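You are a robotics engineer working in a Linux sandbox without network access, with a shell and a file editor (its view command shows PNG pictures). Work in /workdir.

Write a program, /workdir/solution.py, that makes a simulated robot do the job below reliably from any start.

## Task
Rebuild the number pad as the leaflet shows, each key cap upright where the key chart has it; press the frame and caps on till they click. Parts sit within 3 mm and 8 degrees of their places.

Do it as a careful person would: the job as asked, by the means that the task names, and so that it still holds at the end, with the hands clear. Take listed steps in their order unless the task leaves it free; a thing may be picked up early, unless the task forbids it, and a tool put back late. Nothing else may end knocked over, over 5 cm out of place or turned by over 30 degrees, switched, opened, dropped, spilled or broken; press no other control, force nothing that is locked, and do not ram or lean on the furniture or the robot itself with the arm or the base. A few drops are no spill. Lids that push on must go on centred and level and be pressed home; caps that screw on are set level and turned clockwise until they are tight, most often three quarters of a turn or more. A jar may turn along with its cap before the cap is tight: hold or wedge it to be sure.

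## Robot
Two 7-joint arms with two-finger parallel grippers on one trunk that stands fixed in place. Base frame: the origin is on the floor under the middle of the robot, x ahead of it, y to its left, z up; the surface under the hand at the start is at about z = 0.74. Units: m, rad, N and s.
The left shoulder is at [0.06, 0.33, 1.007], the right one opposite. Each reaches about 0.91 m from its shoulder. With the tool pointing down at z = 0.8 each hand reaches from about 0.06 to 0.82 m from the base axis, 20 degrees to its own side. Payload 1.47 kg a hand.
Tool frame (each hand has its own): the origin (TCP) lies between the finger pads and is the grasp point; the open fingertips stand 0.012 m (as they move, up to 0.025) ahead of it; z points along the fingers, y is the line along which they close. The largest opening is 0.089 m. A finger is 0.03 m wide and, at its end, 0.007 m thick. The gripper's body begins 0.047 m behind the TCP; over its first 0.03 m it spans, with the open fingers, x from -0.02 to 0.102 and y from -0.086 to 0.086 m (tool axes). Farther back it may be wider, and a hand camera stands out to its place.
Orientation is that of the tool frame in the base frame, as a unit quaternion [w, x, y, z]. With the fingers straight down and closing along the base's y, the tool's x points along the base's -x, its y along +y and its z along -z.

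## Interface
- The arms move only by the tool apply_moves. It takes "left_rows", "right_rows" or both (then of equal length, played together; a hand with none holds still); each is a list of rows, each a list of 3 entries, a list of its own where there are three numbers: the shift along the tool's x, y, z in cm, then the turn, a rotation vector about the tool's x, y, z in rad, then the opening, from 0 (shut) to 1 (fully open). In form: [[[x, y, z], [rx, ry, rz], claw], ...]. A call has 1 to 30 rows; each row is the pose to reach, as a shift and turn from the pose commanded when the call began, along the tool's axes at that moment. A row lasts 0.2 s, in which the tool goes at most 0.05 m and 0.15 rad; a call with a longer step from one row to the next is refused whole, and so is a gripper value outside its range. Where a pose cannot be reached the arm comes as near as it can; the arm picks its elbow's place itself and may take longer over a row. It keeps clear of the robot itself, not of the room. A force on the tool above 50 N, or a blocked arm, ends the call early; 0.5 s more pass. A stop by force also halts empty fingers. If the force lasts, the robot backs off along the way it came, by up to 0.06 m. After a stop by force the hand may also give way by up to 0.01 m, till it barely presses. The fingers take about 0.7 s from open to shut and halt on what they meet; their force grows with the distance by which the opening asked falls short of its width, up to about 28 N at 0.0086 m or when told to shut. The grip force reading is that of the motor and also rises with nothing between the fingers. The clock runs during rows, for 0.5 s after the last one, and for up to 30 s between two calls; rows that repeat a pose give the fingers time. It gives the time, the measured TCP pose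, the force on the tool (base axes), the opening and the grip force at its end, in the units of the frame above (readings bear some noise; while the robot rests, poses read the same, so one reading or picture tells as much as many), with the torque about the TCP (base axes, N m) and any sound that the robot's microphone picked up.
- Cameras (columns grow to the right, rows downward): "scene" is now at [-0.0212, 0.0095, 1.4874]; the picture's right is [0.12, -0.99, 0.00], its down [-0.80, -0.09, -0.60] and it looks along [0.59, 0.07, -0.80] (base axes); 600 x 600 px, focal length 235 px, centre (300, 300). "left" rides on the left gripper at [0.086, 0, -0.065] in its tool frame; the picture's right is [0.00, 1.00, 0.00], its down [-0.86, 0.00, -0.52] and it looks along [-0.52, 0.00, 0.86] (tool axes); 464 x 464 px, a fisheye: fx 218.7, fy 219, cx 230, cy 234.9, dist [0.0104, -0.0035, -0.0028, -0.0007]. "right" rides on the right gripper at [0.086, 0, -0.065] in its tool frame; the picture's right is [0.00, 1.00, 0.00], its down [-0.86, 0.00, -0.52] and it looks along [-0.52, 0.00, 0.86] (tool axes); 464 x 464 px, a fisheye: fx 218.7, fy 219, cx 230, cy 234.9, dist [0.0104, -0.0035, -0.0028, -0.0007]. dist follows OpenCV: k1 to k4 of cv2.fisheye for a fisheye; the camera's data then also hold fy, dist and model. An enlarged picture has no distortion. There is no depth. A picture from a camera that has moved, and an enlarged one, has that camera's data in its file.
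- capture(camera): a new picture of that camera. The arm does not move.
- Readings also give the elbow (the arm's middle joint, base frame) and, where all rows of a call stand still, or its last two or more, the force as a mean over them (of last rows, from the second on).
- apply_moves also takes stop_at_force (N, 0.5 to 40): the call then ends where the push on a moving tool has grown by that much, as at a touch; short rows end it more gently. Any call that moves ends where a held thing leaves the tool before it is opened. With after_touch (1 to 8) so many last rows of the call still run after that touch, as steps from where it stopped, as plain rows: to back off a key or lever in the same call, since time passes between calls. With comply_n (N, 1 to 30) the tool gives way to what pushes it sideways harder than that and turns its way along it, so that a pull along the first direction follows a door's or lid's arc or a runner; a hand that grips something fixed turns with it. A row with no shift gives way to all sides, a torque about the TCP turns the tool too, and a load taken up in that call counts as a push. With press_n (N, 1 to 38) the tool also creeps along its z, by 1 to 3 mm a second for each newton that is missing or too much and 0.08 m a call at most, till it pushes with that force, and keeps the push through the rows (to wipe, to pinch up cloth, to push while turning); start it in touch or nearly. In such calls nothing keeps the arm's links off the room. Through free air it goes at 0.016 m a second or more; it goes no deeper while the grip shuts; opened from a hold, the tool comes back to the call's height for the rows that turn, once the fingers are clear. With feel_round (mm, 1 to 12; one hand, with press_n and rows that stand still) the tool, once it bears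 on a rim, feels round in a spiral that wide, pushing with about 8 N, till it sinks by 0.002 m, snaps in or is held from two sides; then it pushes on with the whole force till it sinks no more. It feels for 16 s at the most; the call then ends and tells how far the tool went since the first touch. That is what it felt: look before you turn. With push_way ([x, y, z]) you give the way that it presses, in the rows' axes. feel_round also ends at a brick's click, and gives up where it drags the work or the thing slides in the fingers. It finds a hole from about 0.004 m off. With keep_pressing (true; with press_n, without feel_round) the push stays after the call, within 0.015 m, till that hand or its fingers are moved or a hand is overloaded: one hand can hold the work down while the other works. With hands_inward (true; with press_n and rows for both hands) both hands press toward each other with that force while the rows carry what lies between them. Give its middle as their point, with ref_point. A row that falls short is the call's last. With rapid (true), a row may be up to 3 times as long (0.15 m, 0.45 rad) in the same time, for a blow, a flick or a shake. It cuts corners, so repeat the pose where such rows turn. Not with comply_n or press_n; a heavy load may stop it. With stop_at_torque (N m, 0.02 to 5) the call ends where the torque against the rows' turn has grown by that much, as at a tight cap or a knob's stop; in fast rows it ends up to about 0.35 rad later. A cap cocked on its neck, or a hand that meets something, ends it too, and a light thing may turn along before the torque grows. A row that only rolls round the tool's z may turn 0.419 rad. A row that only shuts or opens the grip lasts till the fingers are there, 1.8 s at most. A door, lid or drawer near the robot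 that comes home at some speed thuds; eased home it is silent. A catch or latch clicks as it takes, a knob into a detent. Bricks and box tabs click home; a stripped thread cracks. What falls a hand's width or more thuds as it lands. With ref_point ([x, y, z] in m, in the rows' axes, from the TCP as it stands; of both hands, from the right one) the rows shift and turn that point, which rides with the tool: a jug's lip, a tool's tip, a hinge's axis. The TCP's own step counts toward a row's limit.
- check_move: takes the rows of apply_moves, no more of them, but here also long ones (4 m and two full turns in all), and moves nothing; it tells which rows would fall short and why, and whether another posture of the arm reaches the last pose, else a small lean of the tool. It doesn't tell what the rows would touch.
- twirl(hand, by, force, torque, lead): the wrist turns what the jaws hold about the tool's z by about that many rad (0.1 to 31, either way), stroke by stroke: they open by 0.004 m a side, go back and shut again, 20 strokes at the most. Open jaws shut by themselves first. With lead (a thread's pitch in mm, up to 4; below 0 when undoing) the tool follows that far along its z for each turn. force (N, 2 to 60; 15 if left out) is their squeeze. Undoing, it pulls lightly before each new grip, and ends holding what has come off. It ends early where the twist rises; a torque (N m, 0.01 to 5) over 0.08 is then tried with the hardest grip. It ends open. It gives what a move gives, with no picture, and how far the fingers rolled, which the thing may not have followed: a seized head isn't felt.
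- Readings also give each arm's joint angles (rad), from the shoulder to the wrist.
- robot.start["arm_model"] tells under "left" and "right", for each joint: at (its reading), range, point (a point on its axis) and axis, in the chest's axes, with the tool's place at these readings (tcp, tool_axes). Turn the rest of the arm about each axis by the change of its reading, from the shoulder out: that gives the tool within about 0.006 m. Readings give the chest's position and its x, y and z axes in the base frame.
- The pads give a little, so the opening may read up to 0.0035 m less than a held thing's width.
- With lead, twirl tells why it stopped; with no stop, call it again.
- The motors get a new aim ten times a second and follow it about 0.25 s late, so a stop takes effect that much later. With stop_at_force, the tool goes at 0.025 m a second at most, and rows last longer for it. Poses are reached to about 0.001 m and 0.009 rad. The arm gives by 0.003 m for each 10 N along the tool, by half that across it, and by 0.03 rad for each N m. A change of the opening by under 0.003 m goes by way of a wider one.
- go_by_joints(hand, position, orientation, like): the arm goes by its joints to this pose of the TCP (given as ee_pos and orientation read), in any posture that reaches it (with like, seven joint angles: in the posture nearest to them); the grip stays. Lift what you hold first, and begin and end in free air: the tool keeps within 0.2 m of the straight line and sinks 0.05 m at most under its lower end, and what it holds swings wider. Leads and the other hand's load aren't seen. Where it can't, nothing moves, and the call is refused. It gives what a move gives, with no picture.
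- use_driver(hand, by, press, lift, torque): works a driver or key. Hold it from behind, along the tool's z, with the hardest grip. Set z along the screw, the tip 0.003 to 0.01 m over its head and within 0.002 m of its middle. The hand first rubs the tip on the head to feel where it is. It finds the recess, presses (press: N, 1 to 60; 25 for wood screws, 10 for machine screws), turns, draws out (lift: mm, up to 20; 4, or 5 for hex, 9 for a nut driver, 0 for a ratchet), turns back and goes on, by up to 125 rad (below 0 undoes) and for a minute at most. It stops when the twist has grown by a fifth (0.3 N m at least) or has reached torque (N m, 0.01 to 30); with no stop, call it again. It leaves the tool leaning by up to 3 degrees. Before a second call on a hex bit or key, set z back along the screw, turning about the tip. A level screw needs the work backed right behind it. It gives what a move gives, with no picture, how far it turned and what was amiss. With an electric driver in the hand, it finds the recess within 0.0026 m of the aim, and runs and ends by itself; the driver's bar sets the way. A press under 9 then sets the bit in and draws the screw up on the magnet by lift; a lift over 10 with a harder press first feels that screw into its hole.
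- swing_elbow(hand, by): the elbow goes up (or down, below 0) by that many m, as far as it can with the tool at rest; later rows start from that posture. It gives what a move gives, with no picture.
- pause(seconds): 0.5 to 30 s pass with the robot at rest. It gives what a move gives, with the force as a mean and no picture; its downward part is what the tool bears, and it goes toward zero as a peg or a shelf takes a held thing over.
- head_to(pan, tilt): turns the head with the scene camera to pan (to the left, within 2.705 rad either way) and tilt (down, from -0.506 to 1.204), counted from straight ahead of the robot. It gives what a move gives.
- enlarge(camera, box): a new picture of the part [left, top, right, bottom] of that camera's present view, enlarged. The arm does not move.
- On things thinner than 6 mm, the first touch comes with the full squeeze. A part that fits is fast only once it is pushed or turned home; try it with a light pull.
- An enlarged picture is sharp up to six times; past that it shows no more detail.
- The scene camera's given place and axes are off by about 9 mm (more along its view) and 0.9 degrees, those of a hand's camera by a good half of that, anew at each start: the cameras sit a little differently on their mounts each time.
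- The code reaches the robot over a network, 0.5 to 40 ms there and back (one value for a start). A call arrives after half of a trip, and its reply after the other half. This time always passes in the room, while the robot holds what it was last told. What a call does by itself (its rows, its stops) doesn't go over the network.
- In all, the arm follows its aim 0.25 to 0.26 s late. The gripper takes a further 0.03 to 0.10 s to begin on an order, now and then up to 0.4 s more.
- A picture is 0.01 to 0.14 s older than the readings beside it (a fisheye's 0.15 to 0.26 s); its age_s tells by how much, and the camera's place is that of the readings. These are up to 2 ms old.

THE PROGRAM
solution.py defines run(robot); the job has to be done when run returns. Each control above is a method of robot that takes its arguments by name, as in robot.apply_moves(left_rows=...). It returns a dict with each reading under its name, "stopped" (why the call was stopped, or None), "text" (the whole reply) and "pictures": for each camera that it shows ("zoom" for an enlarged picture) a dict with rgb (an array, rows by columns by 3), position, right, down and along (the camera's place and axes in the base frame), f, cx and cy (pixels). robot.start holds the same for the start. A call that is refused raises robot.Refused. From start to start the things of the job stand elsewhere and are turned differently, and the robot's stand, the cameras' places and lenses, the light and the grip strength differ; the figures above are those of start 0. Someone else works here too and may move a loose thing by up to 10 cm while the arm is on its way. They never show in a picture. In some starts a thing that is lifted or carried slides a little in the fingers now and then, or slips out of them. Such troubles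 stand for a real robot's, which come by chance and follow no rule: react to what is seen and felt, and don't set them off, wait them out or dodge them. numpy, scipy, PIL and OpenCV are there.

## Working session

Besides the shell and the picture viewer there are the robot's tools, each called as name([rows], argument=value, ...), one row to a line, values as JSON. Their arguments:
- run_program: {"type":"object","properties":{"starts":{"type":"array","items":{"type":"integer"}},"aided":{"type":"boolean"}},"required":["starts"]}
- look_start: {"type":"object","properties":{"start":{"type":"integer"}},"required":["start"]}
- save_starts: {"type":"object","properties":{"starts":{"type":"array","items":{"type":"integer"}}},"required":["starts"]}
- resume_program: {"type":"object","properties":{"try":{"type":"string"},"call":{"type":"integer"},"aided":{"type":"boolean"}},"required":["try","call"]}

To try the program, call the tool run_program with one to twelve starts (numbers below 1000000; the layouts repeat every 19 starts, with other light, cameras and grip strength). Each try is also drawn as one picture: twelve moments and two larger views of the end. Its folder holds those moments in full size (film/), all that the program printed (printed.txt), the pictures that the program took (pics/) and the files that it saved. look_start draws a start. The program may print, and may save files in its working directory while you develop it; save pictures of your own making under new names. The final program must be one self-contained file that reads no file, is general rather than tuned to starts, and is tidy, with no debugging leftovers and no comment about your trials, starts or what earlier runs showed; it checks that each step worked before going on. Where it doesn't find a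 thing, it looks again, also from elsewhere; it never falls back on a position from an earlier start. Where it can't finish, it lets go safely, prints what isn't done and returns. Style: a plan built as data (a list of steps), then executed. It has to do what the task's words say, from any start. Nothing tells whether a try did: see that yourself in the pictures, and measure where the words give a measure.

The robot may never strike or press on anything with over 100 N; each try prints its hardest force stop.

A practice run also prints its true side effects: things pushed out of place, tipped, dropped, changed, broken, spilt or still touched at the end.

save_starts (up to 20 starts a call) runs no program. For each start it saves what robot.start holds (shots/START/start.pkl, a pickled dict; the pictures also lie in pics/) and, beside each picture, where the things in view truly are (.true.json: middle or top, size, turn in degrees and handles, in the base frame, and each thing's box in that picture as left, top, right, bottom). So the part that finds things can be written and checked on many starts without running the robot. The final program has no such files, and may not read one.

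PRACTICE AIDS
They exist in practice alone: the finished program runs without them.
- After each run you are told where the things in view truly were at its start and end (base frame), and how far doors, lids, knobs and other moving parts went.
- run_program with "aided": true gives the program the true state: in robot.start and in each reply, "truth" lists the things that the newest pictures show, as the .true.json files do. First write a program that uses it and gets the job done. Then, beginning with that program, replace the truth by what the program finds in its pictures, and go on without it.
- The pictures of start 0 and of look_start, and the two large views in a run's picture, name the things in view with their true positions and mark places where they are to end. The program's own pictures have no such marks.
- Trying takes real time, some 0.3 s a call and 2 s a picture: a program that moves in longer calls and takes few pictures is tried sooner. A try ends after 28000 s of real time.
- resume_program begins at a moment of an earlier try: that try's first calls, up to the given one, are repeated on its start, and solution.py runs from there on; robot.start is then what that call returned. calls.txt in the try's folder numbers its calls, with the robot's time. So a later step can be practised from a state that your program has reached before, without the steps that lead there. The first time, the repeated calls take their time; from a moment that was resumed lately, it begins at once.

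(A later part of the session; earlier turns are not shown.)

```bash
cd /workdir; cat dev/p1.py dev/p2.py dev/p3.py
```

```text
"""Rebuilds the number pad: switch board onto the case, frame on top, then the thirteen key caps.

Everything is found with the hand cameras. Poses are 4 x 4 matrices in the base frame, lowered so
that the bench top is z = 0. A part's own frame has its origin under its middle and y toward NUM.
"""
import itertools
from collections import Counter, namedtuple
from functools import lru_cache

import cv2
import numpy as np
from numpy.linalg import inv, norm
from scipy import ndimage, optimize, spatial
from scipy.spatial.transform import Rotation

MM = 0.001
UP = np.array([0.0, 0.0, 1.0])
DOWN = np.diag([-1.0, 1.0, -1.0])  # tool axes with the fingers straight down


class Trouble(Exception):
    """A step did not come out as it should have."""


# ---------------------------------------------------------------------------------------- geometry

def pose(place=(0, 0, 0), axes=None):
    matrix = np.eye(4)
    matrix[:3, 3] = place
    if axes is not None:
        matrix[:3, :3] = axes
    return matrix


def turn(*vector):
    return cv2.Rodrigues(np.array(vector, float))[0]


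def turn_of(matrix):
    return Rotation.from_matrix(matrix[:3, :3]).as_rotvec()


def lying(x, y, yaw, z=0.0):
    return pose((x, y, z), turn(0, 0, yaw))


def raised(matrix, by):
    return pose(UP * by) @ matrix


def backed(tool, height):
    """The tool drawn back along its fingers till it stands that much higher."""
    return tool @ pose(UP * height / tool[2, 2])


def mapped(matrix, points):
    return points @ matrix[:3, :3].T + matrix[:3, 3]


def heading(vector):
    return np.arctan2(vector[1], vector[0])


def wrap(angle):
    return (angle + np.pi) % (2 * np.pi) - np.pi


def unit(vectors):
    return vectors / (norm(vectors, axis=-1, keepdims=True) + 1e-12)


def apart(one, other):
    """Distance and angle between two poses."""
    between = inv(one) @ other
    return norm(between[:3, 3]), norm(turn_of(between))


def tool_at(x, y, z, lean_x, lean_y, yaw):
    """The tool pointing down, rolled by yaw and then leaned about the base's x and y."""
    return pose((x, y, z), turn(lean_x, lean_y, 0) @ turn(0, 0, yaw) @ DOWN)


def tool_numbers(tool):
    """The inverse of tool_at."""
    axis = np.cross(-UP, tool[:3, 2])
    lean = unit(axis) * np.arctan2(norm(axis), -tool[2, 2])
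    return np.r_[tool[:3, 3], lean[:2], heading(-turn(*-lean) @ tool[:3, 0])]


def tool_way(start, goal, step, swing=0.12):
    """Poses along the straight way to the goal, no farther apart than step and swing."""
    first = tool_numbers(start)
    change = tool_numbers(goal) - first
    change[5] = wrap(change[5])
    count = int(max(norm(change[:3]) / step, norm(change[3:]) / swing)) + 1
    return [tool_at(*first + change * (i + 1) / count) for i in range(count)]


def box(width, length, bottom, top, x=0.0, y=0.0):
    """Lower and upper corner of a box whose measures are given in mm."""
    return np.array([[x - width / 2, y - length / 2, bottom], [x + width / 2, y + length / 2, top]]) * MM


def widened(block, by):
    return block + np.outer([-by, by], [1, 1, 0])


def corners(block):
    return np.array(list(itertools.product(*block.T)))


def skin(blocks, pitch=5 * MM, most=7):
    """Points spread over the faces of the boxes; on large boxes they are up to 12 mm apart."""
    points = []
    for low, high in blocks:
        counts = np.clip((high - low) // pitch + 2, 2, np.maximum(most, (high - low) // (12 * MM))).astype(int)
        grid = np.stack(np.meshgrid(*map(np.linspace, low, high, counts)), -1).reshape(-1, 3)
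        points.append(grid[((grid == low) | (grid == high)).any(1)])
    return np.vstack(points)


def distance_to(points, frame, block):
    """How near the points come to a box that stands in that frame."""
    local = mapped(inv(frame), points)
    return norm(local - np.clip(local, *block), axis=1).min()


def hidden(points, eye, frame, blocks):
    """Which points the boxes, standing in that frame, hide from the eye."""
    start = mapped(inv(frame), eye)
    way = (mapped(inv(frame), points) - start)[:, None, None] + 1e-9
    cuts = (np.array(blocks) - start) / way
    enters, leaves = cuts.min(2).max(2), cuts.max(2).min(2)
    return ((enters < leaves) & (enters > 0) & (enters < 1 - 1.2 * MM / norm(way[:, 0], axis=2))).any(1)



# ------------------------------------------------------------------------------------------ shapes

MAT, CREAM, BROWN, STEEL = (114, 153, 139), (220, 218, 195), (112, 80, 64), (170, 170, 170)
SLATE, BLACK, WHITE = (72, 72, 78), (35, 35, 35), (235, 235, 228)

LEGENDS = {  # outlines in tenths of a mm: x y x y ..., with a slash between rings
    "7": "-14 -34 -15 -23 -10 -6 12 33 8 35 -26 36 -27 45 -25 47 26 46 26 33 6 -1 -1 -32",
    "8": "-3 12 6 13 11 20 10 32 2 37 -7 35 -12 27 -10 17/-5 -26 7 -24 12 -16 12 -4 3 3 -8 2 -14 -7 -13 -18/-3 -35"
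         " -22 -28 -27 -21 -29 -12 -25 -1 -15 8 -25 20 -24 35 -15 43 0 46 15 43 24 34 24 19 14 8 24 -2 27 -14 24 "
         "-23 18 -30",
    "9": "-2 3 6 5 13 15 10 29 1 36 -11 31 -14 20 -11 10/-4 -35 -19 -30 -26 -19 -17 -16 -6 -24 2 -24 10 -16 13 -2 "
         "9 0 -4 -6 -16 -3 -24 5 -27 22 -25 32 -19 40 1 46 13 43 21 35 26 22 27 3 23 -17 18 -26 8 -33/26 -55 23 "
         "-57 -26 -56 -28 -51 -24 -48 21 -49",
    "4": "-16 -7 6 -5 6 29 0 25 -17 -1/10 -35 7 -32 5 -19 -29 -17 -31 -8 2 43 6 46 17 47 21 42 20 -3 24 -7 30 -8 "
         "32 -14 30 -17 22 -19 19 -34",
    "5": "-18 -31 -26 -23 -28 -16 -18 -14 -9 -22 2 -24 10 -18 13 -6 9 3 2 7 -16 2 -26 4 -23 45 22 46 24 41 21 36 "
         "-9 36 -12 18 -10 16 -1 18 12 17 22 10 28 -5 24 -22 16 -30 7 -34 -5 -35",
    "6": "-1 -25 7 -23 13 -10 10 1 1 6 -8 3 -13 -5 -10 -18/0 -35 -13 -32 -22 -23 -26 -12 -28 8 -25 24 -18 37 -9 44"
         " 4 46 18 41 24 30 13 28 6 35 -3 35 -11 27 -14 12 -11 10 3 16 14 14 25 3 27 -11 19 -29/27 -54 23 -58 -25 "
         "-57 -28 -52 -23 -48 24 -49",
    "1": "26 -35 -26 -33 -25 -25 -10 -25 -6 -20 -5 30 -10 32 -22 25 -26 26 -24 34 -6 46 5 46 9 44 8 -21 12 -25 27 "
         "-26",
    "2": "23 -35 -29 -33 -26 -18 5 12 11 21 9 30 1 35 -8 34 -15 25 -26 26 -23 37 -14 44 9 45 19 40 24 33 25 20 21 "
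         "11 -11 -19 -7 -23 23 -24 26 -27",
    "3": "-8 -34 -21 -29 -29 -14 -17 -12 -4 -24 3 -23 10 -19 12 -13 10 -5 4 0 -8 2 -9 9 7 15 11 28 6 34 0 36 -8 34"
         " -16 26 -25 27 -27 31 -16 43 4 46 18 41 24 33 24 19 12 7 24 -4 26 -17 22 -26 14 -32",
    "0": "-2 -25 8 -18 12 3 10 29 1 36 -10 31 -14 15 -13 -14 -8 -23/-4 -35 -15 -31 -23 -22 -27 -9 -28 11 -21 37 "
         "-12 44 0 46 14 42 21 34 25 20 26 0 22 -18 16 -28 6 -34",
    "+": "-4 -25 -8 -21 -9 2 -34 5 -36 16 -32 19 -10 20 -7 45 4 47 8 43 8 21 33 18 35 7 32 4 9 3 7 -21 5 -24",
    "DEL": "-41 -7 -33 -6 -27 2 -29 13 -38 18 -45 14 -45 -4/52 -13 26 -12 27 24 34 22 35 -5 52 -7 54 -10/-11 -13 -12"
           " 23 17 24 16 19 -3 16 -1 9 14 9 16 4 -1 2 -4 -4 0 -7 17 -8 18 -13/-52 -13 -52 23 -36 25 -24 20 -18 7 -23"
           " -8 -31 -13",
    "ENTER": "113 11 117 8 135 8 141 14 141 21 134 27 115 27/-6 -27 -9 24 -13 27 -27 28 -29 35 -25 38 25 37 26 28 11 "
             "27 7 24 6 -24 3 -28/-38 -26 -54 -26 -78 14 -81 -25 -85 -28 -92 -26 -92 37 -76 36 -51 -4 -49 35 -45 38 "
             "-38 37/101 -27 98 -23 99 36 138 37 150 32 155 23 156 15 144 -3 156 -27 144 -27 128 -4 117 -3 112 -6 111 "
             "-26/86 -27 35 -26 36 37 76 38 86 36 86 30 82 27 49 25 51 12 81 10 84 3 80 0 52 0 48 -4 48 -12 53 -17 85 "
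             "-18 88 -21/-105 -27 -156 -26 -156 37 -109 38 -105 36 -108 28 -142 26 -141 12 -112 11 -107 6 -111 1 -139 "
             "0 -143 -3 -143 -12 -139 -17 -105 -18 -103 -21",
}


class Shape:
    """What a part looks like: coloured boxes, the outlines that show clearly, and a printed legend.

    Pictures are compared with it in the plane at the height face, within its window.
    """

    def __init__(self, face, window, boxes, outlines, holes=(), legend="", ink=BLACK):
        self.face, self.window = face * MM, np.array(window) * MM
        self.boxes, self.outlines, self.holes, self.ink = boxes, outlines, holes, ink
        self.legend = [np.array(ring.split(), float).reshape(-1, 2) * 0.1 * MM for ring in legend.split("/") if ring]
        self.blocks = np.array([block for block, _ in boxes if block[1, 2] > block[0, 2]])
        self.bounds = np.array([self.blocks[:, 0].min(0), self.blocks[:, 1].max(0)])
        self.size = self.bounds[1] - self.bounds[0]
        self.middle, self.colour = self.bounds.mean(0), boxes[0][1]
        self.skin = skin([self.bounds])

    def carrying(self, other, offset):
        """This shape with another one standing on it."""
        return Shape(max(self.face, other.face + offset[2] if not other.legend else 0) / MM, self.window / MM,
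                     self.boxes + [(block + offset, colour) for block, colour in other.boxes],
                     self.outlines + [block + offset for block in other.outlines],
                     [*self.holes, *(block + offset for block in other.holes)])

    def edges(self, eye):
        """Points on the edges that stand out when seen from there, and the level direction across each."""
        points, across = [], []
        for (low, high), outward in [(block, 1) for block in self.outlines] + [(block, -1) for block in self.holes]:
            for axis, side in itertools.product((0, 1), (-1, 1)):
                normal, along = np.eye(3)[axis] * side, np.eye(3)[1 - axis]
                middle = (low + high + normal * (high - low)) / 2
                middle[2] = low[2] if outward * normal @ (eye - middle) > 0 else high[2]
                half = max(0.33 * (high - low) @ along, (high - low) @ along / 2 - 7 * MM)
                spots = np.linspace(-half, half, int(np.clip(half / 2 / MM, 10 if self.legend else 3, 24)))
                points += list(middle + np.outer(spots, along))
                across += [normal] * len(spots)
        return np.array(points), np.array(across)

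    def drawn(self, eye, scale):
        """The window as it would look from there, in pixels of that size."""
        size = np.round(self.window / scale).astype(int)
        picture = np.full((3 * size[1], 3 * size[0], 3), MAT, np.uint8)

        def pixels(points):
            flat = eye + (points - eye) * (self.face - eye[2]) / (points[:, 2:] - eye[2])
            return np.round(3 * (flat[:, :2] / scale + size / 2) - 0.5).astype(np.int32)

        for block, colour in sorted(self.boxes[-1:] if self.legend else self.boxes, key=lambda item: item[0][1, 2]):
            outline = pixels(corners(block))
            cv2.fillConvexPoly(picture, cv2.convexHull(outline), np.multiply(colour, 0.7).tolist())
            cv2.fillConvexPoly(picture, cv2.convexHull(outline[1::2].copy()), colour)
        if self.legend:
            cv2.fillPoly(picture, [pixels(np.insert(ring, 2, self.face, 1)) for ring in self.legend], self.ink)
        return cv2.GaussianBlur(cv2.resize(picture, size, interpolation=cv2.INTER_AREA).astype(np.float32), (0, 0), 0.7)


def cap_shape(key, colour=CREAM, ink=BLACK, width=18):
    steps = [box(width - 3.9 * part, 18 - 3.9 * part, 0, 4.5 + 8.5 * part) for part in np.linspace(0, 1, 4)]
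    return Shape(13, (width - 5, 13), [(step, colour) for step in steps], [steps[0], box(width - 3.9, 14.1, 13, 13)],
                 legend=LEGENDS[key], ink=ink)


CHART = [["7", "8", "9"], ["4", "5", "6"], ["1", "2", "3"], ["0", "+", "DEL"], ["ENTER"]]
KEYS = [key for keys in CHART for key in keys]
STEMS = {key: (19.6 * (column - (len(keys) - 1) / 2), 58.3 - 29.64 * row)
         for row, keys in enumerate(CHART) for column, key in enumerate(keys)}
PLATE = box(52.1, 136.2, 17.7, 17.7, y=-2.1)
LABEL = box(45.9, 13.9, 25, 25, y=81)
COLLARS = [box(7.6, 6.5, 11.5, 11.5, *stem) for stem in STEMS.values()]

SHAPES = {
    "case": Shape(17.7, (96, 198), [(box(86, 188, 0, 17.6), BROWN), (PLATE, STEEL),
                                    (box(27, 5, 17.7, 17.7, y=-84.6), (175, 155, 130))],
                  [box(85.4, 187, 0, 17.2), PLATE]),
    "board": Shape(8, (69, 170), [(box(59, 160, 0, 5.2), SLATE), *((collar, WHITE) for collar in COLLARS),
                                  *((box(14, 14, 5.2, 11, *stem), BLACK) for stem in STEMS.values()),
                                  *((box(4.4, 4.4, 11, 18, *stem), CREAM) for stem in STEMS.values())],
                   [box(58.6, 159.5, 0, 5.2), *COLLARS]),
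    "frame": Shape(12.8, (96, 198), [(box(12.2, 188.2, 0, 12.8, x=-37), CREAM), (box(12.2, 188.2, 0, 12.8, x=37), CREAM),
                                     (box(62, 23.2, 0, 12.8, y=-82.5), CREAM), (box(62, 25.1, 0, 12.8, y=81.55), CREAM),
                                     (box(54, 23, 12.8, 24.9, y=81), CREAM), (LABEL, (140, 115, 100))],
                   [box(86.2, 188.2, 0, 12.8), LABEL], [box(61.8, 139.9, 0, 12.8, y=-0.95)]),
    **{key: cap_shape(key) for key in "7894561230"},
    "+": cap_shape("+", (120, 122, 132), WHITE),
    "DEL": cap_shape("DEL", (190, 45, 48), WHITE),
    "ENTER": cap_shape("ENTER", (230, 125, 50), WHITE, width=57),
}
SEATS = {"board": np.array([0, 0, 18]) * MM, "frame": np.array([0, 0, 18]) * MM,
         **{key: np.array([*stem, 31]) * MM for key, stem in STEMS.items()}}


@lru_cache
def pad_with(names):
    """The case with these parts fitted to it."""
    return pad_with(names[:-1]).carrying(SHAPES[names[-1]], SEATS[names[-1]]) if names else SHAPES["case"]

# ------------------------------------------------------------------------------------------- hands

BENCH_LEVEL = 0.74  # roughly; each hand then feels for it
OPEN = 0.0884
REACH = 0.636  # shoulder to wrist, a little short of a straight arm
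WRIST_RANGE = 2.98


def tip_length(gap):
    """How far the fingertips stand ahead of the TCP: they swing forward as they close."""
    return np.interp(gap, np.array([0, 8, 18, 27, 40, 62, 75, 88.4]) * MM,
                     np.array([23.7, 24.5, 24.9, 24.6, 23.7, 20.2, 16.8, 12]) * MM)


def gripper_blocks(gap):
    """Fingers, links and body as boxes in the tool frame."""
    half, tip = gap / 2 / MM, tip_length(gap) / MM
    blocks = [box(40, 2 * max(60, half + 42), -77, -45), box(76, 124, -150, -70), box(110, 110, -300, -150)]
    for side in (-1, 1):
        blocks += [box(30, 7, tip - 20, tip, y=side * (half + 3.5)),
                   box(30, 14, tip - 42, tip - 20, y=side * (half + 7)),
                   box(36, 38, -45, tip - 42, y=side * (half + 14))]
    return blocks


@lru_cache
def gripper_skin(gap):
    return skin(gripper_blocks(gap) + [box(32, 36, -100, -47, x=86)])


def camera_pose(picture):
    axes = np.array([picture["right"], picture["down"], picture["along"]], float).T
    return pose(picture["position"], Rotation.from_matrix(axes).as_matrix())


class Hand:
    """One arm with its gripper and camera."""

    def __init__(self, robot, side):
        self.robot, self.side = robot, side
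        self.sign = 1 if side == "left" else -1
        self.level = BENCH_LEVEL
        self.opening = OPEN
        self.held = self.grip = None  # the shape in the fingers and its pose in the tool frame
        self.clicks = 0
        self.settled = True
        self.read(robot.start)
        self.aim = self.tool
        self.lens = robot.start["pictures"][side]
        self.given_mount = self.mount = inv(self.reading) @ camera_pose(self.lens)
        self.rest = tool_at(0.28, 0.27 * self.sign, 0.46, 0, 0, np.pi)

        model = robot.start["arm_model"][side]
        chest = raised(pose(robot.start["chest position"], np.transpose(robot.start["chest axes"])), -BENCH_LEVEL)
        self.pivots = mapped(chest, np.array(model["point"]))
        self.axes = unit(np.array(model["axis"]) @ chest[:3, :3].T)
        self.model_joints = np.array(model["at"])
        self.model_tool = chest @ pose(model["tcp"], Rotation.from_matrix(np.transpose(model["tool_axes"])).as_matrix())
        self.shoulder = self.pivots[1]

    def read(self, reply):
        w, x, y, z = reply[f"{self.side}_orientation"]
        self.reading = pose(reply[f"{self.side}_ee_pos"], Rotation.from_quat([x, y, z, w]).as_matrix())
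        self.gap = reply[f"{self.side}_finger_gap"]
        self.joints = np.array(reply[f"{self.side}_joint angles"])
        self.loaded = norm(reply[f"{self.side}_wrist_force"]) > 3.5
        self.stopped = reply.get("stopped")
        heard = " ".join(line for line in reply["text"].splitlines() if line.startswith("heard"))
        self.clicks += heard.count("snap") - heard.count("pop")  # a pop is a catch letting go again
        return reply

    @property
    def tool(self):
        return raised(self.reading, -self.level)

    @property
    def resting(self):
        return apart(self.tool, self.rest)[0] < 0.02

    def forward(self, joints):
        """The tool's pose at these joint angles, with a point on each joint's axis and its direction."""
        matrix, pivots, axes = np.eye(4), [], []
        for pivot, axis, angle in zip(self.pivots, self.axes, joints - self.model_joints):
            pivots.append(mapped(matrix, pivot))
            axes.append(matrix[:3, :3] @ axis)
            rotation = turn(*axis * angle)
            matrix = matrix @ pose(pivot - rotation @ pivot, rotation)
        return matrix @ self.model_tool, np.array(pivots), np.array(axes)

    def stretch(self, tool):
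        """Distance from the shoulder to the wrist with the tool at that pose."""
        out = tool[:3, 3] - 0.247 * tool[:3, 2] - self.shoulder
        return norm(out - 0.076 * unit(out - out @ tool[:3, 2] * tool[:3, 2]))

    def reaches(self, tool, spare=0.0):
        """Whether the arm can take this pose, away from its own base and from the other hand."""
        if (self.stretch(tool) > REACH - spare or norm(tool[:2, 3] - self.shoulder[:2]) < 0.22
                or norm(tool[:2, 3] - self.rest[:2, 3] * [1, -1]) < 0.17):
            return False
        joints = self.posture(tool)
        return joints is not None and abs(joints[6]) < WRIST_RANGE

    def inward(self, point):
        """The level direction from the point toward the shoulder."""
        return unit((self.shoulder - point) * [1, 1, 0])

    def within_reach(self, tool, inward=0.0):
        """The pose drawn toward the shoulder by that much, and farther if the arm is too short for it."""
        nearer = [pose(self.inward(tool[:3, 3]) * by) @ tool for by in np.arange(inward, 0.3, 0.005)]
        return next((tool for tool in nearer if self.stretch(tool) <= REACH), nearer[-1])

    def skin(self):
        """Points on the hand and on what it holds, in the tool frame."""
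        own = gripper_skin(round(self.gap, 3))
        return own if self.held is None else np.vstack([own, mapped(self.grip, self.held.skin)])

    def screens(self):
        """What the hand puts in the way of its own camera."""
        own = [(self.tool, gripper_blocks(self.gap))]
        return own if self.held is None else own + [(self.tool @ self.grip, self.held.blocks)]

    def posture(self, tool):
        """Joint angles for that pose with the elbow up and a little inward, away from the room; or None."""
        out = tool[:3, 3] - 0.247 * tool[:3, 2] - self.shoulder
        twist = np.clip(3.3 * (0.36 - norm(out[:2])), -0.5, 0.4)
        joints = np.array([-self.sign * heading(out) - twist, 2.5 * (norm(out[:2]) - 0.4), twist, 1.8, 0, 1.1, 0])
        free = [0, 1, 3, 4, 5]
        for _ in range(25):
            now, pivots, axes = self.forward(joints)
            miss = np.r_[tool[:3, 3] - now[:3, 3], 0.3 * np.cross(now[:3, 2], tool[:3, 2])]
            if norm(miss) < 0.2 * MM:
                joints[6] = turn_of(tool @ inv(now)) @ axes[6]
                return joints
            swing = axes - np.outer(axes @ now[:3, 2], now[:3, 2])
            effect = np.c_[np.cross(axes, now[:3, 3] - pivots), 0.3 * swing][free]
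            step = np.linalg.lstsq(effect.T, miss, rcond=None)[0]
            joints[free] += step / max(1, np.abs(step).max() / 0.4)
        return None

    def hop(self, goal, joints):
        """Goes to the goal by its joints, into that posture; or straight there if the joints find no way."""
        x, y, z, w = Rotation.from_matrix(goal[:3, :3]).as_quat().tolist()
        try:
            self.read(self.robot.go_by_joints(hand=self.side, position=(goal[:3, 3] + UP * self.level).tolist(),
                                              orientation=[w, x, y, z], like=joints.tolist()))
        except self.robot.Refused:
            return self.go(goal)
        self.aim, self.settled = (self.tool if self.stopped else goal), False
        if self.stopped:
            raise Trouble(f"the {self.side} arm {self.stopped}")

    def move(self, goal, step=0.04, opening=None, stop=None):
        """Goes straight to the goal in rows of that length. Tells whether it got there."""
        self.opening = self.opening if opening is None else min(opening, OPEN)
        self.settled = False
        guard = {} if stop is None else {"stop_at_force": stop}
        way = tool_way(self.aim, goal, step)
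        for first in range(0, len(way), 30):
            stage = way[first:first + 30]
            rows = [[(row[:3, 3] * 100).tolist(), turn_of(row).tolist(), float(self.opening / OPEN)]
                    for row in inv(self.aim) @ stage]
            self.read(self.robot.apply_moves(**{f"{self.side}_rows": rows}, **guard))
            distance, angle = apart(stage[-1], self.tool)
            astray = self.stopped or distance > 6 * MM or angle > 0.05
            # The motors' aim lies between what was asked and what is read; under load the arm gives.
            share, off = (0 if self.loaded and not self.stopped else 1 if astray else 0.5), inv(stage[-1]) @ self.tool
            self.aim = stage[-1] @ pose(off[:3, 3] * share, turn(*turn_of(off) * share))
            if astray:
                return False
        return True

    def go(self, goal, **how):
        if not self.move(goal, **how) and (self.stopped or self.loaded or not self.move(goal, **how)):
            raise Trouble(f"the {self.side} hand did not get to where it was going")

    def push(self, goal, force):
        """Goes down to the goal and as much farther as it takes to push with that force."""
        self.move(raised(goal, -(3 + 0.4 * force) * MM), step=1.5 * MM, stop=force)
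        self.settle()

    def feel_round(self, force):
        """Bears down and circles till what it holds sinks in, then pushes with that force."""
        rows = [[[0, 0, 0], [0, 0, 0], float(self.opening / OPEN)]] * 5
        self.read(self.robot.apply_moves(**{f"{self.side}_rows": rows}, press_n=force, feel_round=3))
        self.aim, self.settled = self.tool, False
        self.settle()

    def align(self, goal, within=0.55 * MM):
        """Goes to a near goal and corrects for the friction in the joints."""
        for _ in range(4):
            self.go(goal, step=8 * MM)
            if norm((self.tool - goal)[:2, 3]) < within and abs((self.tool - goal)[2, 3]) < 2 * within:
                break

    def set_fingers(self, opening):
        self.move(self.aim, opening=opening)
        self.settle()

    def settle(self):
        if not self.settled:
            self.read(self.robot.pause(seconds=0.5))
            self.settled = True

    def photograph(self, points, widest=2.0):
        """An enlarged picture that just shows these points, as far as the tangent of their angle is under widest."""
        self.settle()
        local = mapped(inv(self.tool @ self.mount), points)
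        flat = np.clip(local[:, :2] / np.maximum(local[:, 2:], MM), -widest, widest)
        half = max(np.ptp(flat, axis=0).max() / 2 + 0.01, 0.14)
        middle = np.clip((flat.min(0) + flat.max(0)) / 2, half - widest - 0.01, widest + 0.01 - half)
        wanted = np.arctan([middle - half, middle + half])
        angles = wanted.copy()
        for _ in range(12):  # the picture will hold all of the fisheye's box, whose corners reach farther out
            grid = np.stack(np.meshgrid(*np.linspace(*angles, 9).T), -1).reshape(-1, 2)
            shown = unit(grid) * np.tan(np.minimum(norm(grid, axis=1, keepdims=True), 1.4))
            angles += 0.5 * (wanted - np.arctan([shown.min(0), shown.max(0)]))
        pixels = np.clip(angles * self.lens["f"] + [self.lens["cx"], self.lens["cy"]], 0, self.lens["rgb"].shape[0])
        return View(self, self.robot.enlarge(camera=self.side, box=pixels.ravel().tolist())["pictures"]["zoom"])


class View:
    """An enlarged picture together with the state of the hand that took it."""

    def __init__(self, hand, picture):
        self.hand, self.gap = hand, hand.gap
        self.rgb = picture["rgb"].astype(np.float32)
        self.focus, self.centre = picture["f"], np.array([picture["cx"], picture["cy"]]) - 0.25
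        self.reading = hand.reading.copy()  # the camera's axes are given more finely than the tool's
        self.reading[:3, :3] = (camera_pose(picture) @ inv(hand.given_mount))[:3, :3]

    @property
    def tool(self):
        return raised(self.reading, -self.hand.level)

    @property
    def camera(self):
        return self.tool @ self.hand.mount

    def grain(self, frame):
        """How wide a pixel is at the frame's origin."""
        return max((inv(self.camera) @ frame)[2, 3], 0.05) / self.focus

    def pixels(self, points):
        local = mapped(inv(self.camera), points)
        return np.clip(local[..., :2] / np.maximum(local[..., 2:], 1e-6) * self.focus + self.centre, -9999, 9999)

    def colours(self, points):
        """The colours seen at a grid of points; NaN outside the picture."""
        pixels = self.pixels(points).astype(np.float32)
        return cv2.remap(self.rgb, pixels, None, cv2.INTER_CUBIC, borderValue=(np.nan,) * 3)

    def projection(self, frame):
        """The 3 x 4 matrix that takes points in that frame to pixels."""
        lens = np.array([[self.focus, 0, self.centre[0]], [0, self.focus, self.centre[1]], [0, 0, 1]])
        return lens @ (inv(self.camera) @ frame)[:3]

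    def plan(self, frame, size, scale):
        """The picture laid out flat on the frame's xy plane: size pixels of that scale round its origin."""
        mapping = self.projection(frame @ pose([*((1 - size) / 2 * scale), 0], np.eye(3) * scale))
        smooth = cv2.blur(self.rgb, (int(scale / self.grain(frame)) // 2 * 2 + 1,) * 2)
        return cv2.warpPerspective(smooth, mapping[:, [0, 1, 3]], size, borderValue=cv2.mean(self.rgb),
                                   flags=cv2.INTER_LINEAR | cv2.WARP_INVERSE_MAP)
```

```bash
cd /workdir; cat dev/p4.py dev/p5.py dev/p5b.py
```

```text
# ------------------------------------------------------------------------------------------ vision

ON_BENCH = np.array([5 * MM, 5 * MM, 0.01 * MM, 1e-4, 1e-4, 0.2])  # how far each of six freedoms may stray
ANYHOW = np.array([0.02, 0.02, 0.02, 0.1, 0.1, 0.2])
VIVID = 3 * np.eye(3) - 2 / 3  # hue tells more than brightness
ALL_ROUND = np.radians(np.arange(0, 360, 9))
NEARLY = np.radians([-6, -3, 0, 3, 6])
SQUARELY = np.radians(np.add.outer([0, 90, 180, 270], [-6, 0, 6])).ravel()

Match = namedtuple("Match", "score name place")


def likeness(picture, pattern):
    """Normalised correlation of the logarithms of the colours, for each place of the pattern in the picture."""
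    picture, pattern = (cv2.transform(np.log(colours + 25), VIVID) for colours in (picture, pattern))
    picture, pattern = picture - picture.mean((0, 1)), pattern - pattern.mean((0, 1))
    rows, columns = pattern.shape[:2]
    sums, squares = (cv2.blur(layer, (columns, rows), anchor=(0, 0))[:1 - rows, :1 - columns]
                     for layer in (picture, picture ** 2))
    spread = np.maximum(squares - sums ** 2, 0).mean(2) + 0.002
    return cv2.matchTemplate(picture, pattern, cv2.TM_CCORR) / pattern.size / np.sqrt(spread * pattern.var())


def search(view, shapes, guess, span, turns, scale):
    """The best match within span of the guess for each of the named shapes and turns, best first."""
    found, margin = [], int(span / scale)
    for angle in turns:
        frame, plans = guess @ lying(0, 0, angle), {}
        for name, shape in shapes.items():
            pattern = shape.drawn(mapped(inv(frame), view.camera[:3, 3]), scale)
            size = (pattern.shape[1] + 2 * margin, pattern.shape[0] + 2 * margin)
            if size not in plans:
                plans[size] = view.plan(frame @ pose(UP * shape.face), np.array(size), scale)
            _, best, _, where = cv2.minMaxLoc(likeness(plans[size], pattern))
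            found.append(Match(best, name, frame @ pose([*(np.subtract(where, margin) * scale), 0])))
    return sorted(found, key=lambda match: -match.score)


def fit(view, shape, guess, reach, freedom=ON_BENCH, screens=()):
    """Moves the shape till its edges lie on those in the picture.

    Gives the pose and the share of the unhidden edges that agree with it. Screens are (frame, boxes) in the way.
    """
    eye = view.camera[:3, 3]
    points, across = shape.edges(mapped(inv(guess), eye))
    seen = ~hidden(mapped(guess, points), eye, guess, shape.blocks)
    for frame, blocks in screens:
        seen &= ~hidden(mapped(guess, points), eye, frame, blocks)
    points, across = points[seen], across[seen]
    fine = 0.3 * MM + 0.6 * view.grain(guess)
    change, found, steps = np.zeros(6), guess, np.linspace(-1.5, 1.5, 31)
    for width in [*np.geomspace(max(reach, fine), fine, 5), fine] if len(points) > 15 else []:
        profiles = view.colours(mapped(found, points[:, None] + across[:, None] * steps[:, None] * 1.5 * width))
        slopes = norm(ndimage.gaussian_filter1d(profiles, 1.5, axis=1, order=1), axis=2)
        inside = np.isfinite(slopes).all(1)
        slopes = np.nan_to_num(slopes) * inside[:, None]
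        peaks = (slopes >= ndimage.maximum_filter1d(slopes, 3, axis=1)) * slopes * np.exp(-steps ** 2)
        peak = peaks[:, 1:-1].argmax(1) + 1
        before, at, after = (slopes[np.arange(len(peak)), peak + i] for i in (-1, 0, 1))
        offsets = (steps[peak] + 0.05 * (after - before) / np.maximum(2 * at - before - after, 1e-3)) * 1.5 * width
        strong = np.minimum(at / 1.0, 1) * (peaks[:, 1:-1].max(1) > 0)
        normals = unit(np.cross(np.cross(UP, across), points - mapped(inv(found), eye)))
        effect = np.c_[normals, np.cross(points, normals)]
        misses = np.clip(offsets, -3 * width, 3 * width) * (normals * across).sum(1)
        step = np.zeros(6)
        for loose in (1.0, 0.6, 0.4):
            weights = strong / (1 + ((misses - effect @ step) / (loose * width)) ** 2) ** 2 / (1.5 * fine) ** 2
            step = np.linalg.solve(effect.T * weights @ effect + np.diag(freedom ** -2),
                                   effect.T * weights @ misses - change / freedom ** 2)
        change += step
        found = guess @ pose(change[:3], turn(*change[3:]))
        share = (strong * (np.abs(misses - effect @ step) < fine)).sum() / max(inside.sum(), 16)
    return (found, share) if len(points) > 15 else (guess, 0.0)


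def recognise(view, shapes, guess, span, turns, freedom=ON_BENCH, screens=()):
    """Which of the shapes lies near the guess, and exactly where; None if none of them does."""
    printed = all(shape.legend for shape in shapes.values())
    scale = 0.4 * MM if printed else 1.5 * MM
    rough, tried, fitted = search(view, shapes, guess, span, turns, scale), [], []
    for score, name, place in rough:
        if score < max(rough[0].score - 0.15, 0.3) or len(tried) == 6:
            break
        if not any(name == other.name and apart(place, other.place)[1] < 0.6 for other in tried):
            tried.append(Match(score, name, place))
            place, share = fit(view, shapes[name], place, 2.5 * scale, freedom, screens)
            score = search(view, {name: shapes[name]}, place, 0.6 * scale, [0], scale / 2)[0].score
            if share > 0.55 and score > (0.75 if printed else 0.4):
                fitted.append(Match(score + share * (0.2 if printed else 1), name, place))
    return max(fitted, key=lambda match: match.score, default=None)


def mount_from(hand, views, places):
    """The camera's true place on the hand, the case's pose and the worst miss, from where views show the case."""
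    marks = corners(box(70, 160, 17.7, 17.7))[::2]
    rays = np.array([mapped(inv(view.camera) @ found, marks) for view, found in zip(views, places)])

    def mount(numbers):
        return hand.given_mount @ pose(numbers[:3], turn(*numbers[3:6]))

    def misses(numbers):
        placed = np.array([mapped(inv(view.tool @ mount(numbers)) @ lying(*numbers[6:]), marks) for view in views])
        across = (unit(placed) - unit(rays)) * norm(rays, axis=2, keepdims=True)
        return np.r_[across.ravel() / (0.3 * MM), numbers[:3] / 0.01, numbers[3:6] / 0.01]

    start = np.r_[np.zeros(6), places[0][:2, 3], heading(places[0][:, 0])]
    best = optimize.least_squares(misses, start, x_scale=0.01, loss="soft_l1")
    return mount(best.x), lying(*best.x[6:]), np.abs(best.fun[:-6]).max() * 0.3 * MM


# ------------------------------------------------------------------------------------------- bench

CELL = 2.5 * MM
CORNER = np.array([0.16, -0.52, 0.0])  # of the mapped part of the bench
CELLS = np.array([316, 416])
FRONT = 60  # so many rows of cells may lie beyond the bench's front edge
TALL, LOW = 0.30, 0.04  # heights allowed for the leaflets and walls, and for other things lying about


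class Bench:
    """What is known of the bench: where the parts lie, and what else is in the way."""

    def __init__(self, shapes=SHAPES):
        self.shapes = dict(shapes)  # the case's shape grows as parts are fitted to it
        self.places = {}
        self.oddities = []  # spots with something of a cap's size that is not an upright cap
        self.seen_free = np.zeros(CELLS[::-1], bool)
        self.bare = np.zeros(CELLS[::-1])  # how far round each cell nothing but the mat was seen
        self.foreign = ~self.seen_free
        self.room = np.full((1, 1, 1), 1.0)

    @staticmethod
    def covered(view):
        """The cells in which this view shows something other than the mat, or nothing."""
        grid = np.stack(np.meshgrid(*map(np.arange, CELLS), [0]), -1)[:, :, 0] * CELL + CORNER
        red, green, blue = np.log(np.maximum(view.colours(grid), 0) + 8).transpose(2, 0, 1)
        near = norm(grid[..., :2] - view.camera[:2, 3] + [0.08, 0], axis=2) < 0.2
        hues = np.stack([green - red, green - blue], -1)
        mat = np.nanmedian(hues[near], axis=0)
        return ~(np.abs(hues - mat) < [0.17, 0.22]).all(2)

    def outlines(self, view, names):
        """The cells that these parts hide in the view."""
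        mask, eye = np.zeros(CELLS[::-1], np.uint8), view.camera[:3, 3]
        for name in names:
            for block in self.shapes[name].blocks:
                points = mapped(self.places[name], corners(widened(block, 3 * MM)))
                flat = eye + (points - eye) * eye[2] / (eye[2] - points[:, 2:])
                cv2.fillConvexPoly(mask, cv2.convexHull(np.round((flat - CORNER)[:, :2] / CELL).astype(np.int32)), 1)
        return mask > 0

    @staticmethod
    def blobs(mask):
        """Middle and reach of each patch of the mask that could be a cap or a few of them."""
        labels, _ = ndimage.label(ndimage.binary_opening(mask, np.ones((4, 4))))
        patches = [np.argwhere(labels == label)[:, ::-1] * CELL + CORNER[:2] for label in range(1, labels.max() + 1)]
        spans = [norm(patch - patch.mean(0), axis=1).max() for patch in patches]
        return [(patch.mean(0), span) for patch, span in zip(patches, spans) if 7 * MM < span < 0.055]

    @staticmethod
    def wipe(mask, spot, span):
        rows, columns = np.indices(mask.shape)
        mask[np.hypot(columns * CELL + CORNER[0] - spot[0], rows * CELL + CORNER[1] - spot[1]) < span + CELL] = False

    def enter(self, view):
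        """Notes where this view shows the bench to be free of foreign things."""
        covered = self.covered(view)
        self.seen_free |= ~covered | self.outlines(view, self.places)
        room = ndimage.distance_transform_edt(~ndimage.binary_opening(covered, np.ones((3, 3)))) * CELL
        self.bare = np.maximum(self.bare, room)

    def bare_spots(self, near):
        """Points with bare mat all round them, nearest first."""
        spots = np.argwhere(self.bare > 0.04)[::7, ::-1] * CELL + CORNER[:2]
        return spots[np.argsort(norm(spots - near, axis=1))]

    def map_room(self):
        """Works out the distance to the nearest foreign thing for the space above the bench.

        Whatever runs out of the map at the back or the sides is tall, and leans back if it faces the robot.
        """
        things = ndimage.binary_opening(~self.seen_free, np.ones((4, 4)))
        things[:, :FRONT] = things[:, FRONT, None]
        broad, _ = ndimage.label(ndimage.binary_opening(things, np.ones((10, 10))))
        tall = np.isin(broad, np.setdiff1d(np.r_[broad[0], broad[-1], broad[:, -25:].ravel()], [0]))
        depth = np.cumsum(np.maximum.accumulate(tall, axis=1), axis=1) * CELL
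        things &= ndimage.binary_dilation(ndimage.binary_opening(things, np.ones((7, 7))), iterations=3)
        heights = np.where(depth > 0, np.minimum(3.7 * depth, TALL), things * LOW)
        self.foreign = heights > 0
        heights = ndimage.maximum_filter(heights, (2, 2))[::2, ::2].T
        levels = np.arange(0, TALL + 0.06, 2 * CELL)
        self.room = ndimage.distance_transform_edt(levels >= heights[..., None]) * 2 * CELL - CELL

    def room_at(self, points):
        cells = np.clip(np.round((points - CORNER) / (2 * CELL)).astype(int), 0, np.array(self.room.shape) - 1)
        return self.room[tuple(cells.T)].min()

    def clearance(self, points, *besides):
        """How near the points come to a part other than those named; foreign things count as 4 mm nearer."""
        nearest = self.room_at(points) - 4 * MM
        points = points[points[:, 2] < 0.08]
        for name, place in self.places.items():
            if name not in besides and len(points):
                gap = distance_to(points, place, self.shapes[name].bounds)
                if gap < 3 * MM:
                    gap = min(distance_to(points, place, block) for block in self.shapes[name].blocks)
                nearest = min(nearest, gap)
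        return nearest


# ------------------------------------------------------------------------------------ fallen parts

GRID = 0.5 * MM
TINTS = np.array([[1 / 3, 1 / 3, 1 / 3], [-1, 1, 0], [0, 1, -1]])  # brightness and two hues, from log colours
QUARTER_TURNS = Rotation.create_group("O").as_matrix()


class Terrain:
    """Height and colour of the parts round a point, as seen from straight above."""

    def __init__(self, bench, middle, besides):
        size = 1000
        self.corner = middle[:2] - size * GRID / 2
        pieces = [(mapped(place, corners(block)), colour) for name, place in bench.places.items() if name != besides
                  for block, colour in bench.shapes[name].boxes]
        self.colours = [MAT, *sorted({colour for _, colour in pieces})]
        mapping = np.c_[np.eye(2) * CELL, CORNER[:2] - self.corner] / GRID
        foreign = cv2.warpAffine(bench.foreign.astype(np.uint8), mapping, (size, size), flags=cv2.INTER_NEAREST)
        self.heights, self.labels = foreign * np.float32(MM), foreign * np.uint8(len(self.colours))
        for points, colour in sorted(pieces, key=lambda piece: piece[0][:, 2].max()):
            outline = cv2.convexHull(np.round((points[:, :2] - self.corner) / GRID * 16).astype(np.int32))
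            cv2.fillConvexPoly(self.heights, outline, points[:, 2].max(), shift=4)
            cv2.fillConvexPoly(self.labels, outline, self.colours.index(colour), shift=4)
        self.cores, self.hulls = ndimage.minimum_filter(self.heights, 5), ndimage.maximum_filter(self.heights, 5)

    def lift(self, points, layer):
        """How much higher each set of points has to be to rest on the layer."""
        cells = np.clip((points[..., :2] - self.corner) / GRID + 0.5, 0, len(layer) - 1).astype(int)
        return (layer[cells[..., 1], cells[..., 0]] - points[..., 2]).max(-1)

    def seen_in(self, view):
        """For each pixel of the view: the height and the label of what it should show, and whether that is flat."""
        layers = np.dstack([self.labels, self.hulls - self.cores < MM]).astype(np.uint8)
        heights, shown = np.zeros(view.rgb.shape[:2]), np.zeros((*view.rgb.shape[:2], 2), np.uint8)
        for level in np.arange(MM, self.heights.max() + MM / 2, MM):
            mapping = view.projection(pose((*self.corner, level), np.eye(3) * GRID))[:, [0, 1, 3]]
            cut = cv2.warpPerspective(layers * (self.heights > level - MM / 2)[..., None], mapping, heights.shape[::-1],
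                                      flags=cv2.INTER_NEAREST)
            hit = cut[..., 0] > 0
            heights[hit], shown[hit] = level, cut[hit]
        for block in gripper_blocks(view.gap)[3:]:
            outline = cv2.convexHull(view.pixels(mapped(view.tool, corners(widened(block, 2 * MM)))).astype(np.int32))
            cv2.fillConvexPoly(heights, outline, np.inf)
        return heights, shown[..., 0], shown[..., 1] > 0


def tints(colours):
    return np.log(np.maximum(colours, 0) + 20.0) @ TINTS.T


def resemblance(seen, colour):
    """From 0 to 1: how well the tints pass for that colour, in light, shade or glare."""
    shades = np.vstack([np.outer(np.geomspace(0.2, 1.15, 12), colour), np.add.outer([30, 60], np.multiply(colour, 0.8))])
    misses = [(((seen - tint) / [0.15, *[0.04 + 0.15 * norm(tint[1:])] * 2]) ** 2).sum(-1) for tint in tints(shades)]
    return np.exp(-np.min(misses, axis=0) / 2)


def evidence(view, terrain, colour):
    """For each pixel: the height of what it should show, and from -1 to 1 whether it shows this colour instead."""
    heights, labels, flat = terrain.seen_in(view)
    seen = tints(cv2.GaussianBlur(view.rgb, (0, 0), 0.7))
    plain = [np.isfinite(heights) & (labels == label) & (flat | (label == 0)) for label in range(len(terrain.colours))]
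    seen -= np.median(np.vstack([seen[where] - tints(np.array(other)) for where, other in zip(plain, terrain.colours)
                                 if other in (MAT, CREAM)]), axis=0)  # the colour of the light
    unprinted = ndimage.grey_closing(seen[..., 0], int(2.5 * MM / view.grain(view.tool @ pose(UP * 0.1))) | 1)
    usual = (labels == len(terrain.colours)) * 1.0
    for label, other in enumerate(terrain.colours):
        where = ndimage.maximum_filter(labels == label, 3)
        fits = resemblance(seen[where], other)
        if plain[label].sum() > 100:
            level = np.percentile(seen[plain[label], 0], 70)
            if other == colour:  # among its own kind a cap shows by its shaded sides
                fits *= ~flat[where] | (unprinted[where] > level - 0.3)
            elif max(other) < 80:
                fits *= seen[where, 0] < level + 0.15
        usual[where] = np.maximum(usual[where], fits)
    odds = np.clip(np.log((resemblance(seen, colour) + 0.03) / (usual * 1.1 + 0.05)) / 2, -1, 1)
    odds[labels == len(terrain.colours)] = odds[[0, -1]] = odds[:, [0, -1]] = 0
    return heights, odds


@lru_cache
def facets(name):
    """Points strewn over a part, counted from its middle; their outward normals; and the area of them all."""
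    shape, random = SHAPES[name], np.random.default_rng(0)
    solids = [corners(block) for block, colour in shape.boxes if colour == shape.colour]
    hulls = [spatial.ConvexHull(points - shape.middle) for points in ([np.vstack(solids)] if shape.legend else solids)]
    triangles = np.vstack([hull.points[hull.simplices] for hull in hulls])
    areas = norm(np.cross(triangles[:, 1] - triangles[:, 0], triangles[:, 2] - triangles[:, 0]), axis=1) / 2
    chosen = random.choice(len(areas), 4000, p=areas / areas.sum())
    points = (random.dirichlet([1, 1, 1], 4000)[..., None] * triangles[chosen]).sum(1)
    return points, np.vstack([hull.equations[:, :3] for hull in hulls])[chosen], areas.sum()


def locate(views, terrain, name, frame, region, random):
    """The pose in which the part, resting on the terrain within a box in that frame, best explains the views.

    Many poses are tried and varied at random. The score is the share of the part's picture that speaks for it.
    """
    shape, (points, normals, _) = SHAPES[name], facets(name)
    maps = [evidence(view, terrain, shape.colour) for view in views]

    def rested(middles, axes, count):
        spread, facing = (vectors[:count] @ axes.transpose(0, 2, 1) for vectors in (points, normals))
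        middles[:, 2] += terrain.lift(spread + middles[:, None], terrain.cores)
        spread += middles[:, None]
        scores = 0
        for view, (heights, odds) in zip(views, maps):
            columns, rows = np.clip(view.pixels(spread) + 0.5, 0, np.subtract(odds.shape[::-1], 1)).astype(int).T
            shown = np.maximum(facing @ unit(view.camera[:3, 3] - middles)[..., None], 0)[..., 0].T
            scores += (shown * odds[rows, columns] * (spread[..., 2].T > heights[rows, columns])).mean(0)
        return scores * 4 / len(views)

    count, flips = 5000, QUARTER_TURNS if name in KEYS else np.eye(3)[None]
    middles = mapped(frame, random.uniform(*region, (count, 3)))
    axes = Rotation.from_rotvec(random.normal(0, 9 if name in KEYS else [0.1, 0.1, 1e-9], (count, 3))).as_matrix()
    axes = Rotation.from_rotvec(np.outer(random.uniform(0, 2 * np.pi, count), UP)).as_matrix() @ axes
    scores = rested(middles, axes, 100)
    for keep, step in zip(np.geomspace(200, 6, 36).astype(int), np.geomspace(4 * MM, 0.4 * MM, 36)):
        best = np.argsort(-scores)[:keep]
        middles, axes = (np.repeat(values[best], 12, axis=0) for values in (middles, axes))
        varied = (np.arange(12 * keep) % 12 > 0)[:, None] * random.uniform(0.2, 1.2, (12 * keep, 1)) * step
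        middles += varied * random.normal(size=middles.shape)
        axes = Rotation.from_rotvec(varied * random.normal(size=middles.shape) * 2 / shape.size.max()).as_matrix() @ axes
        axes[11::12] = axes[11::12] @ random.choice(flips, keep)
        scores = rested(middles, axes, 24000 // keep)
        best = scores.reshape(keep, 12).argmax(1) + 12 * np.arange(keep)
        middles, axes, scores = middles[best], axes[best], scores[best]
    best = scores.argmax()
    return Match(scores[best], name, pose(middles[best], axes[best]) @ pose(-shape.middle))


Pinch = namedtuple("Pinch", "cost tool opening lay")  # lay: the tool's pose over the spot where the cap is laid down
LAYING = np.array([DOWN @ turn(0, lean, 0) for lean in np.arange(-0.5, 1.06, 0.05)])


@lru_cache
def swept(width, opening):
    """Points on the hand and on all that its fingers pass in closing, and how far each has to stay above things."""
    tip = tip_length(width * MM) / MM
    fingers = skin([box(30, opening + 2 * thick, tip - last, tip - first)
                    for first, last, thick in ((0, 3, 7), (3, 6, 9), (6, 9, 11), (9, 42, 14))], 3 * MM, 40)
    body = gripper_skin(opening * MM)
    body = body[body[:, 2] < -0.018]
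    return np.vstack([fingers, body]), np.outer(np.repeat([MM, 9 * MM], [len(fingers), len(body)]), UP)


def laying(name, held, points, margins):
    """The cost and the tool's pose of the best way to lay down a cap that is held so: low, and nearly upright."""
    shape, ups = SHAPES[name], LAYING[:, 2]
    middle, outline = mapped(held, shape.middle), mapped(held, np.vstack([corners(block) for block in shape.blocks]))
    heights = ups @ middle - np.minimum((outline @ ups.T).min(0), (points @ ups.T - margins[:, 2:]).min(0) - MM)
    tilts = np.arccos(np.clip(ups @ held[:3, 2], -1, 1))
    costs = np.interp(tilts, [0, 0.5, 0.95, 1.9, 2.4], [0, 0.7, 4, 4.5, 8]) + heights / (4 * MM) + np.abs(ups[:, 0])
    best = costs.argmin()
    return costs[best], pose(UP * heights[best] - LAYING[best] @ middle, LAYING[best])


def pinches(name, place, terrain):
    """The ways to pinch a cap that lies anyhow, and to lay it down nearer to upright."""
    (points, normals, area), middle = facets(name), mapped(place, SHAPES[name].middle)
    points, normals = (vectors[:1000] @ place[:3, :3].T for vectors in (points, normals))
    level_axis = place[:, np.abs(place[2, :3]).argmin()]
    for yaw, lean in itertools.product(heading(level_axis) + np.radians(range(0, 360, 15)), np.arange(-0.5, 0.8, 0.25)):
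        axes = turn(0, 0, yaw) @ DOWN @ turn(0, lean, 0)
        across, facing = points @ axes[:, 1], normals @ axes
        width = int(np.ptp(across) / MM)
        tip = tip_length(width * MM)
        # Faces that are askew to the pads give less hold, least of all where they slope toward the hand.
        holds = np.exp(-(facing[:, 0] / 0.6) ** 2 - (facing[:, 2] / np.where(facing[:, 2] < 0, 0.45, 0.6)) ** 2)
        for shift, play in itertools.product(np.arange(-12, 13, 3) * MM, (10, 5)):
            tool = pose(middle + axes @ [0, (across.min() + across.max()) / 2, -tip] + turn(0, 0, yaw)[:, 0] * shift, axes)
            hand, margins = swept(width, width + play)
            tool = raised(tool, max(terrain.lift(mapped(tool, hand) - margins, terrain.hulls), -8 * MM))
            local = mapped(inv(tool), points + middle)
            inside = (np.abs(local[:, 0]) < 14 * MM) & (local[:, 2] < tip - 0.5 * MM)
            hold = min(holds[inside & (side * facing[:, 1] > 0.5)].sum() for side in (-1, 1)) * area / len(points)
            if hold > 5 * MM ** 2:
                cost, lay = laying(name, inv(tool) @ place, hand, margins)
                yield Pinch(cost + 150 * MM ** 2 / hold + abs(lean) + (play < 10), tool, (width + play) * MM, lay)
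```

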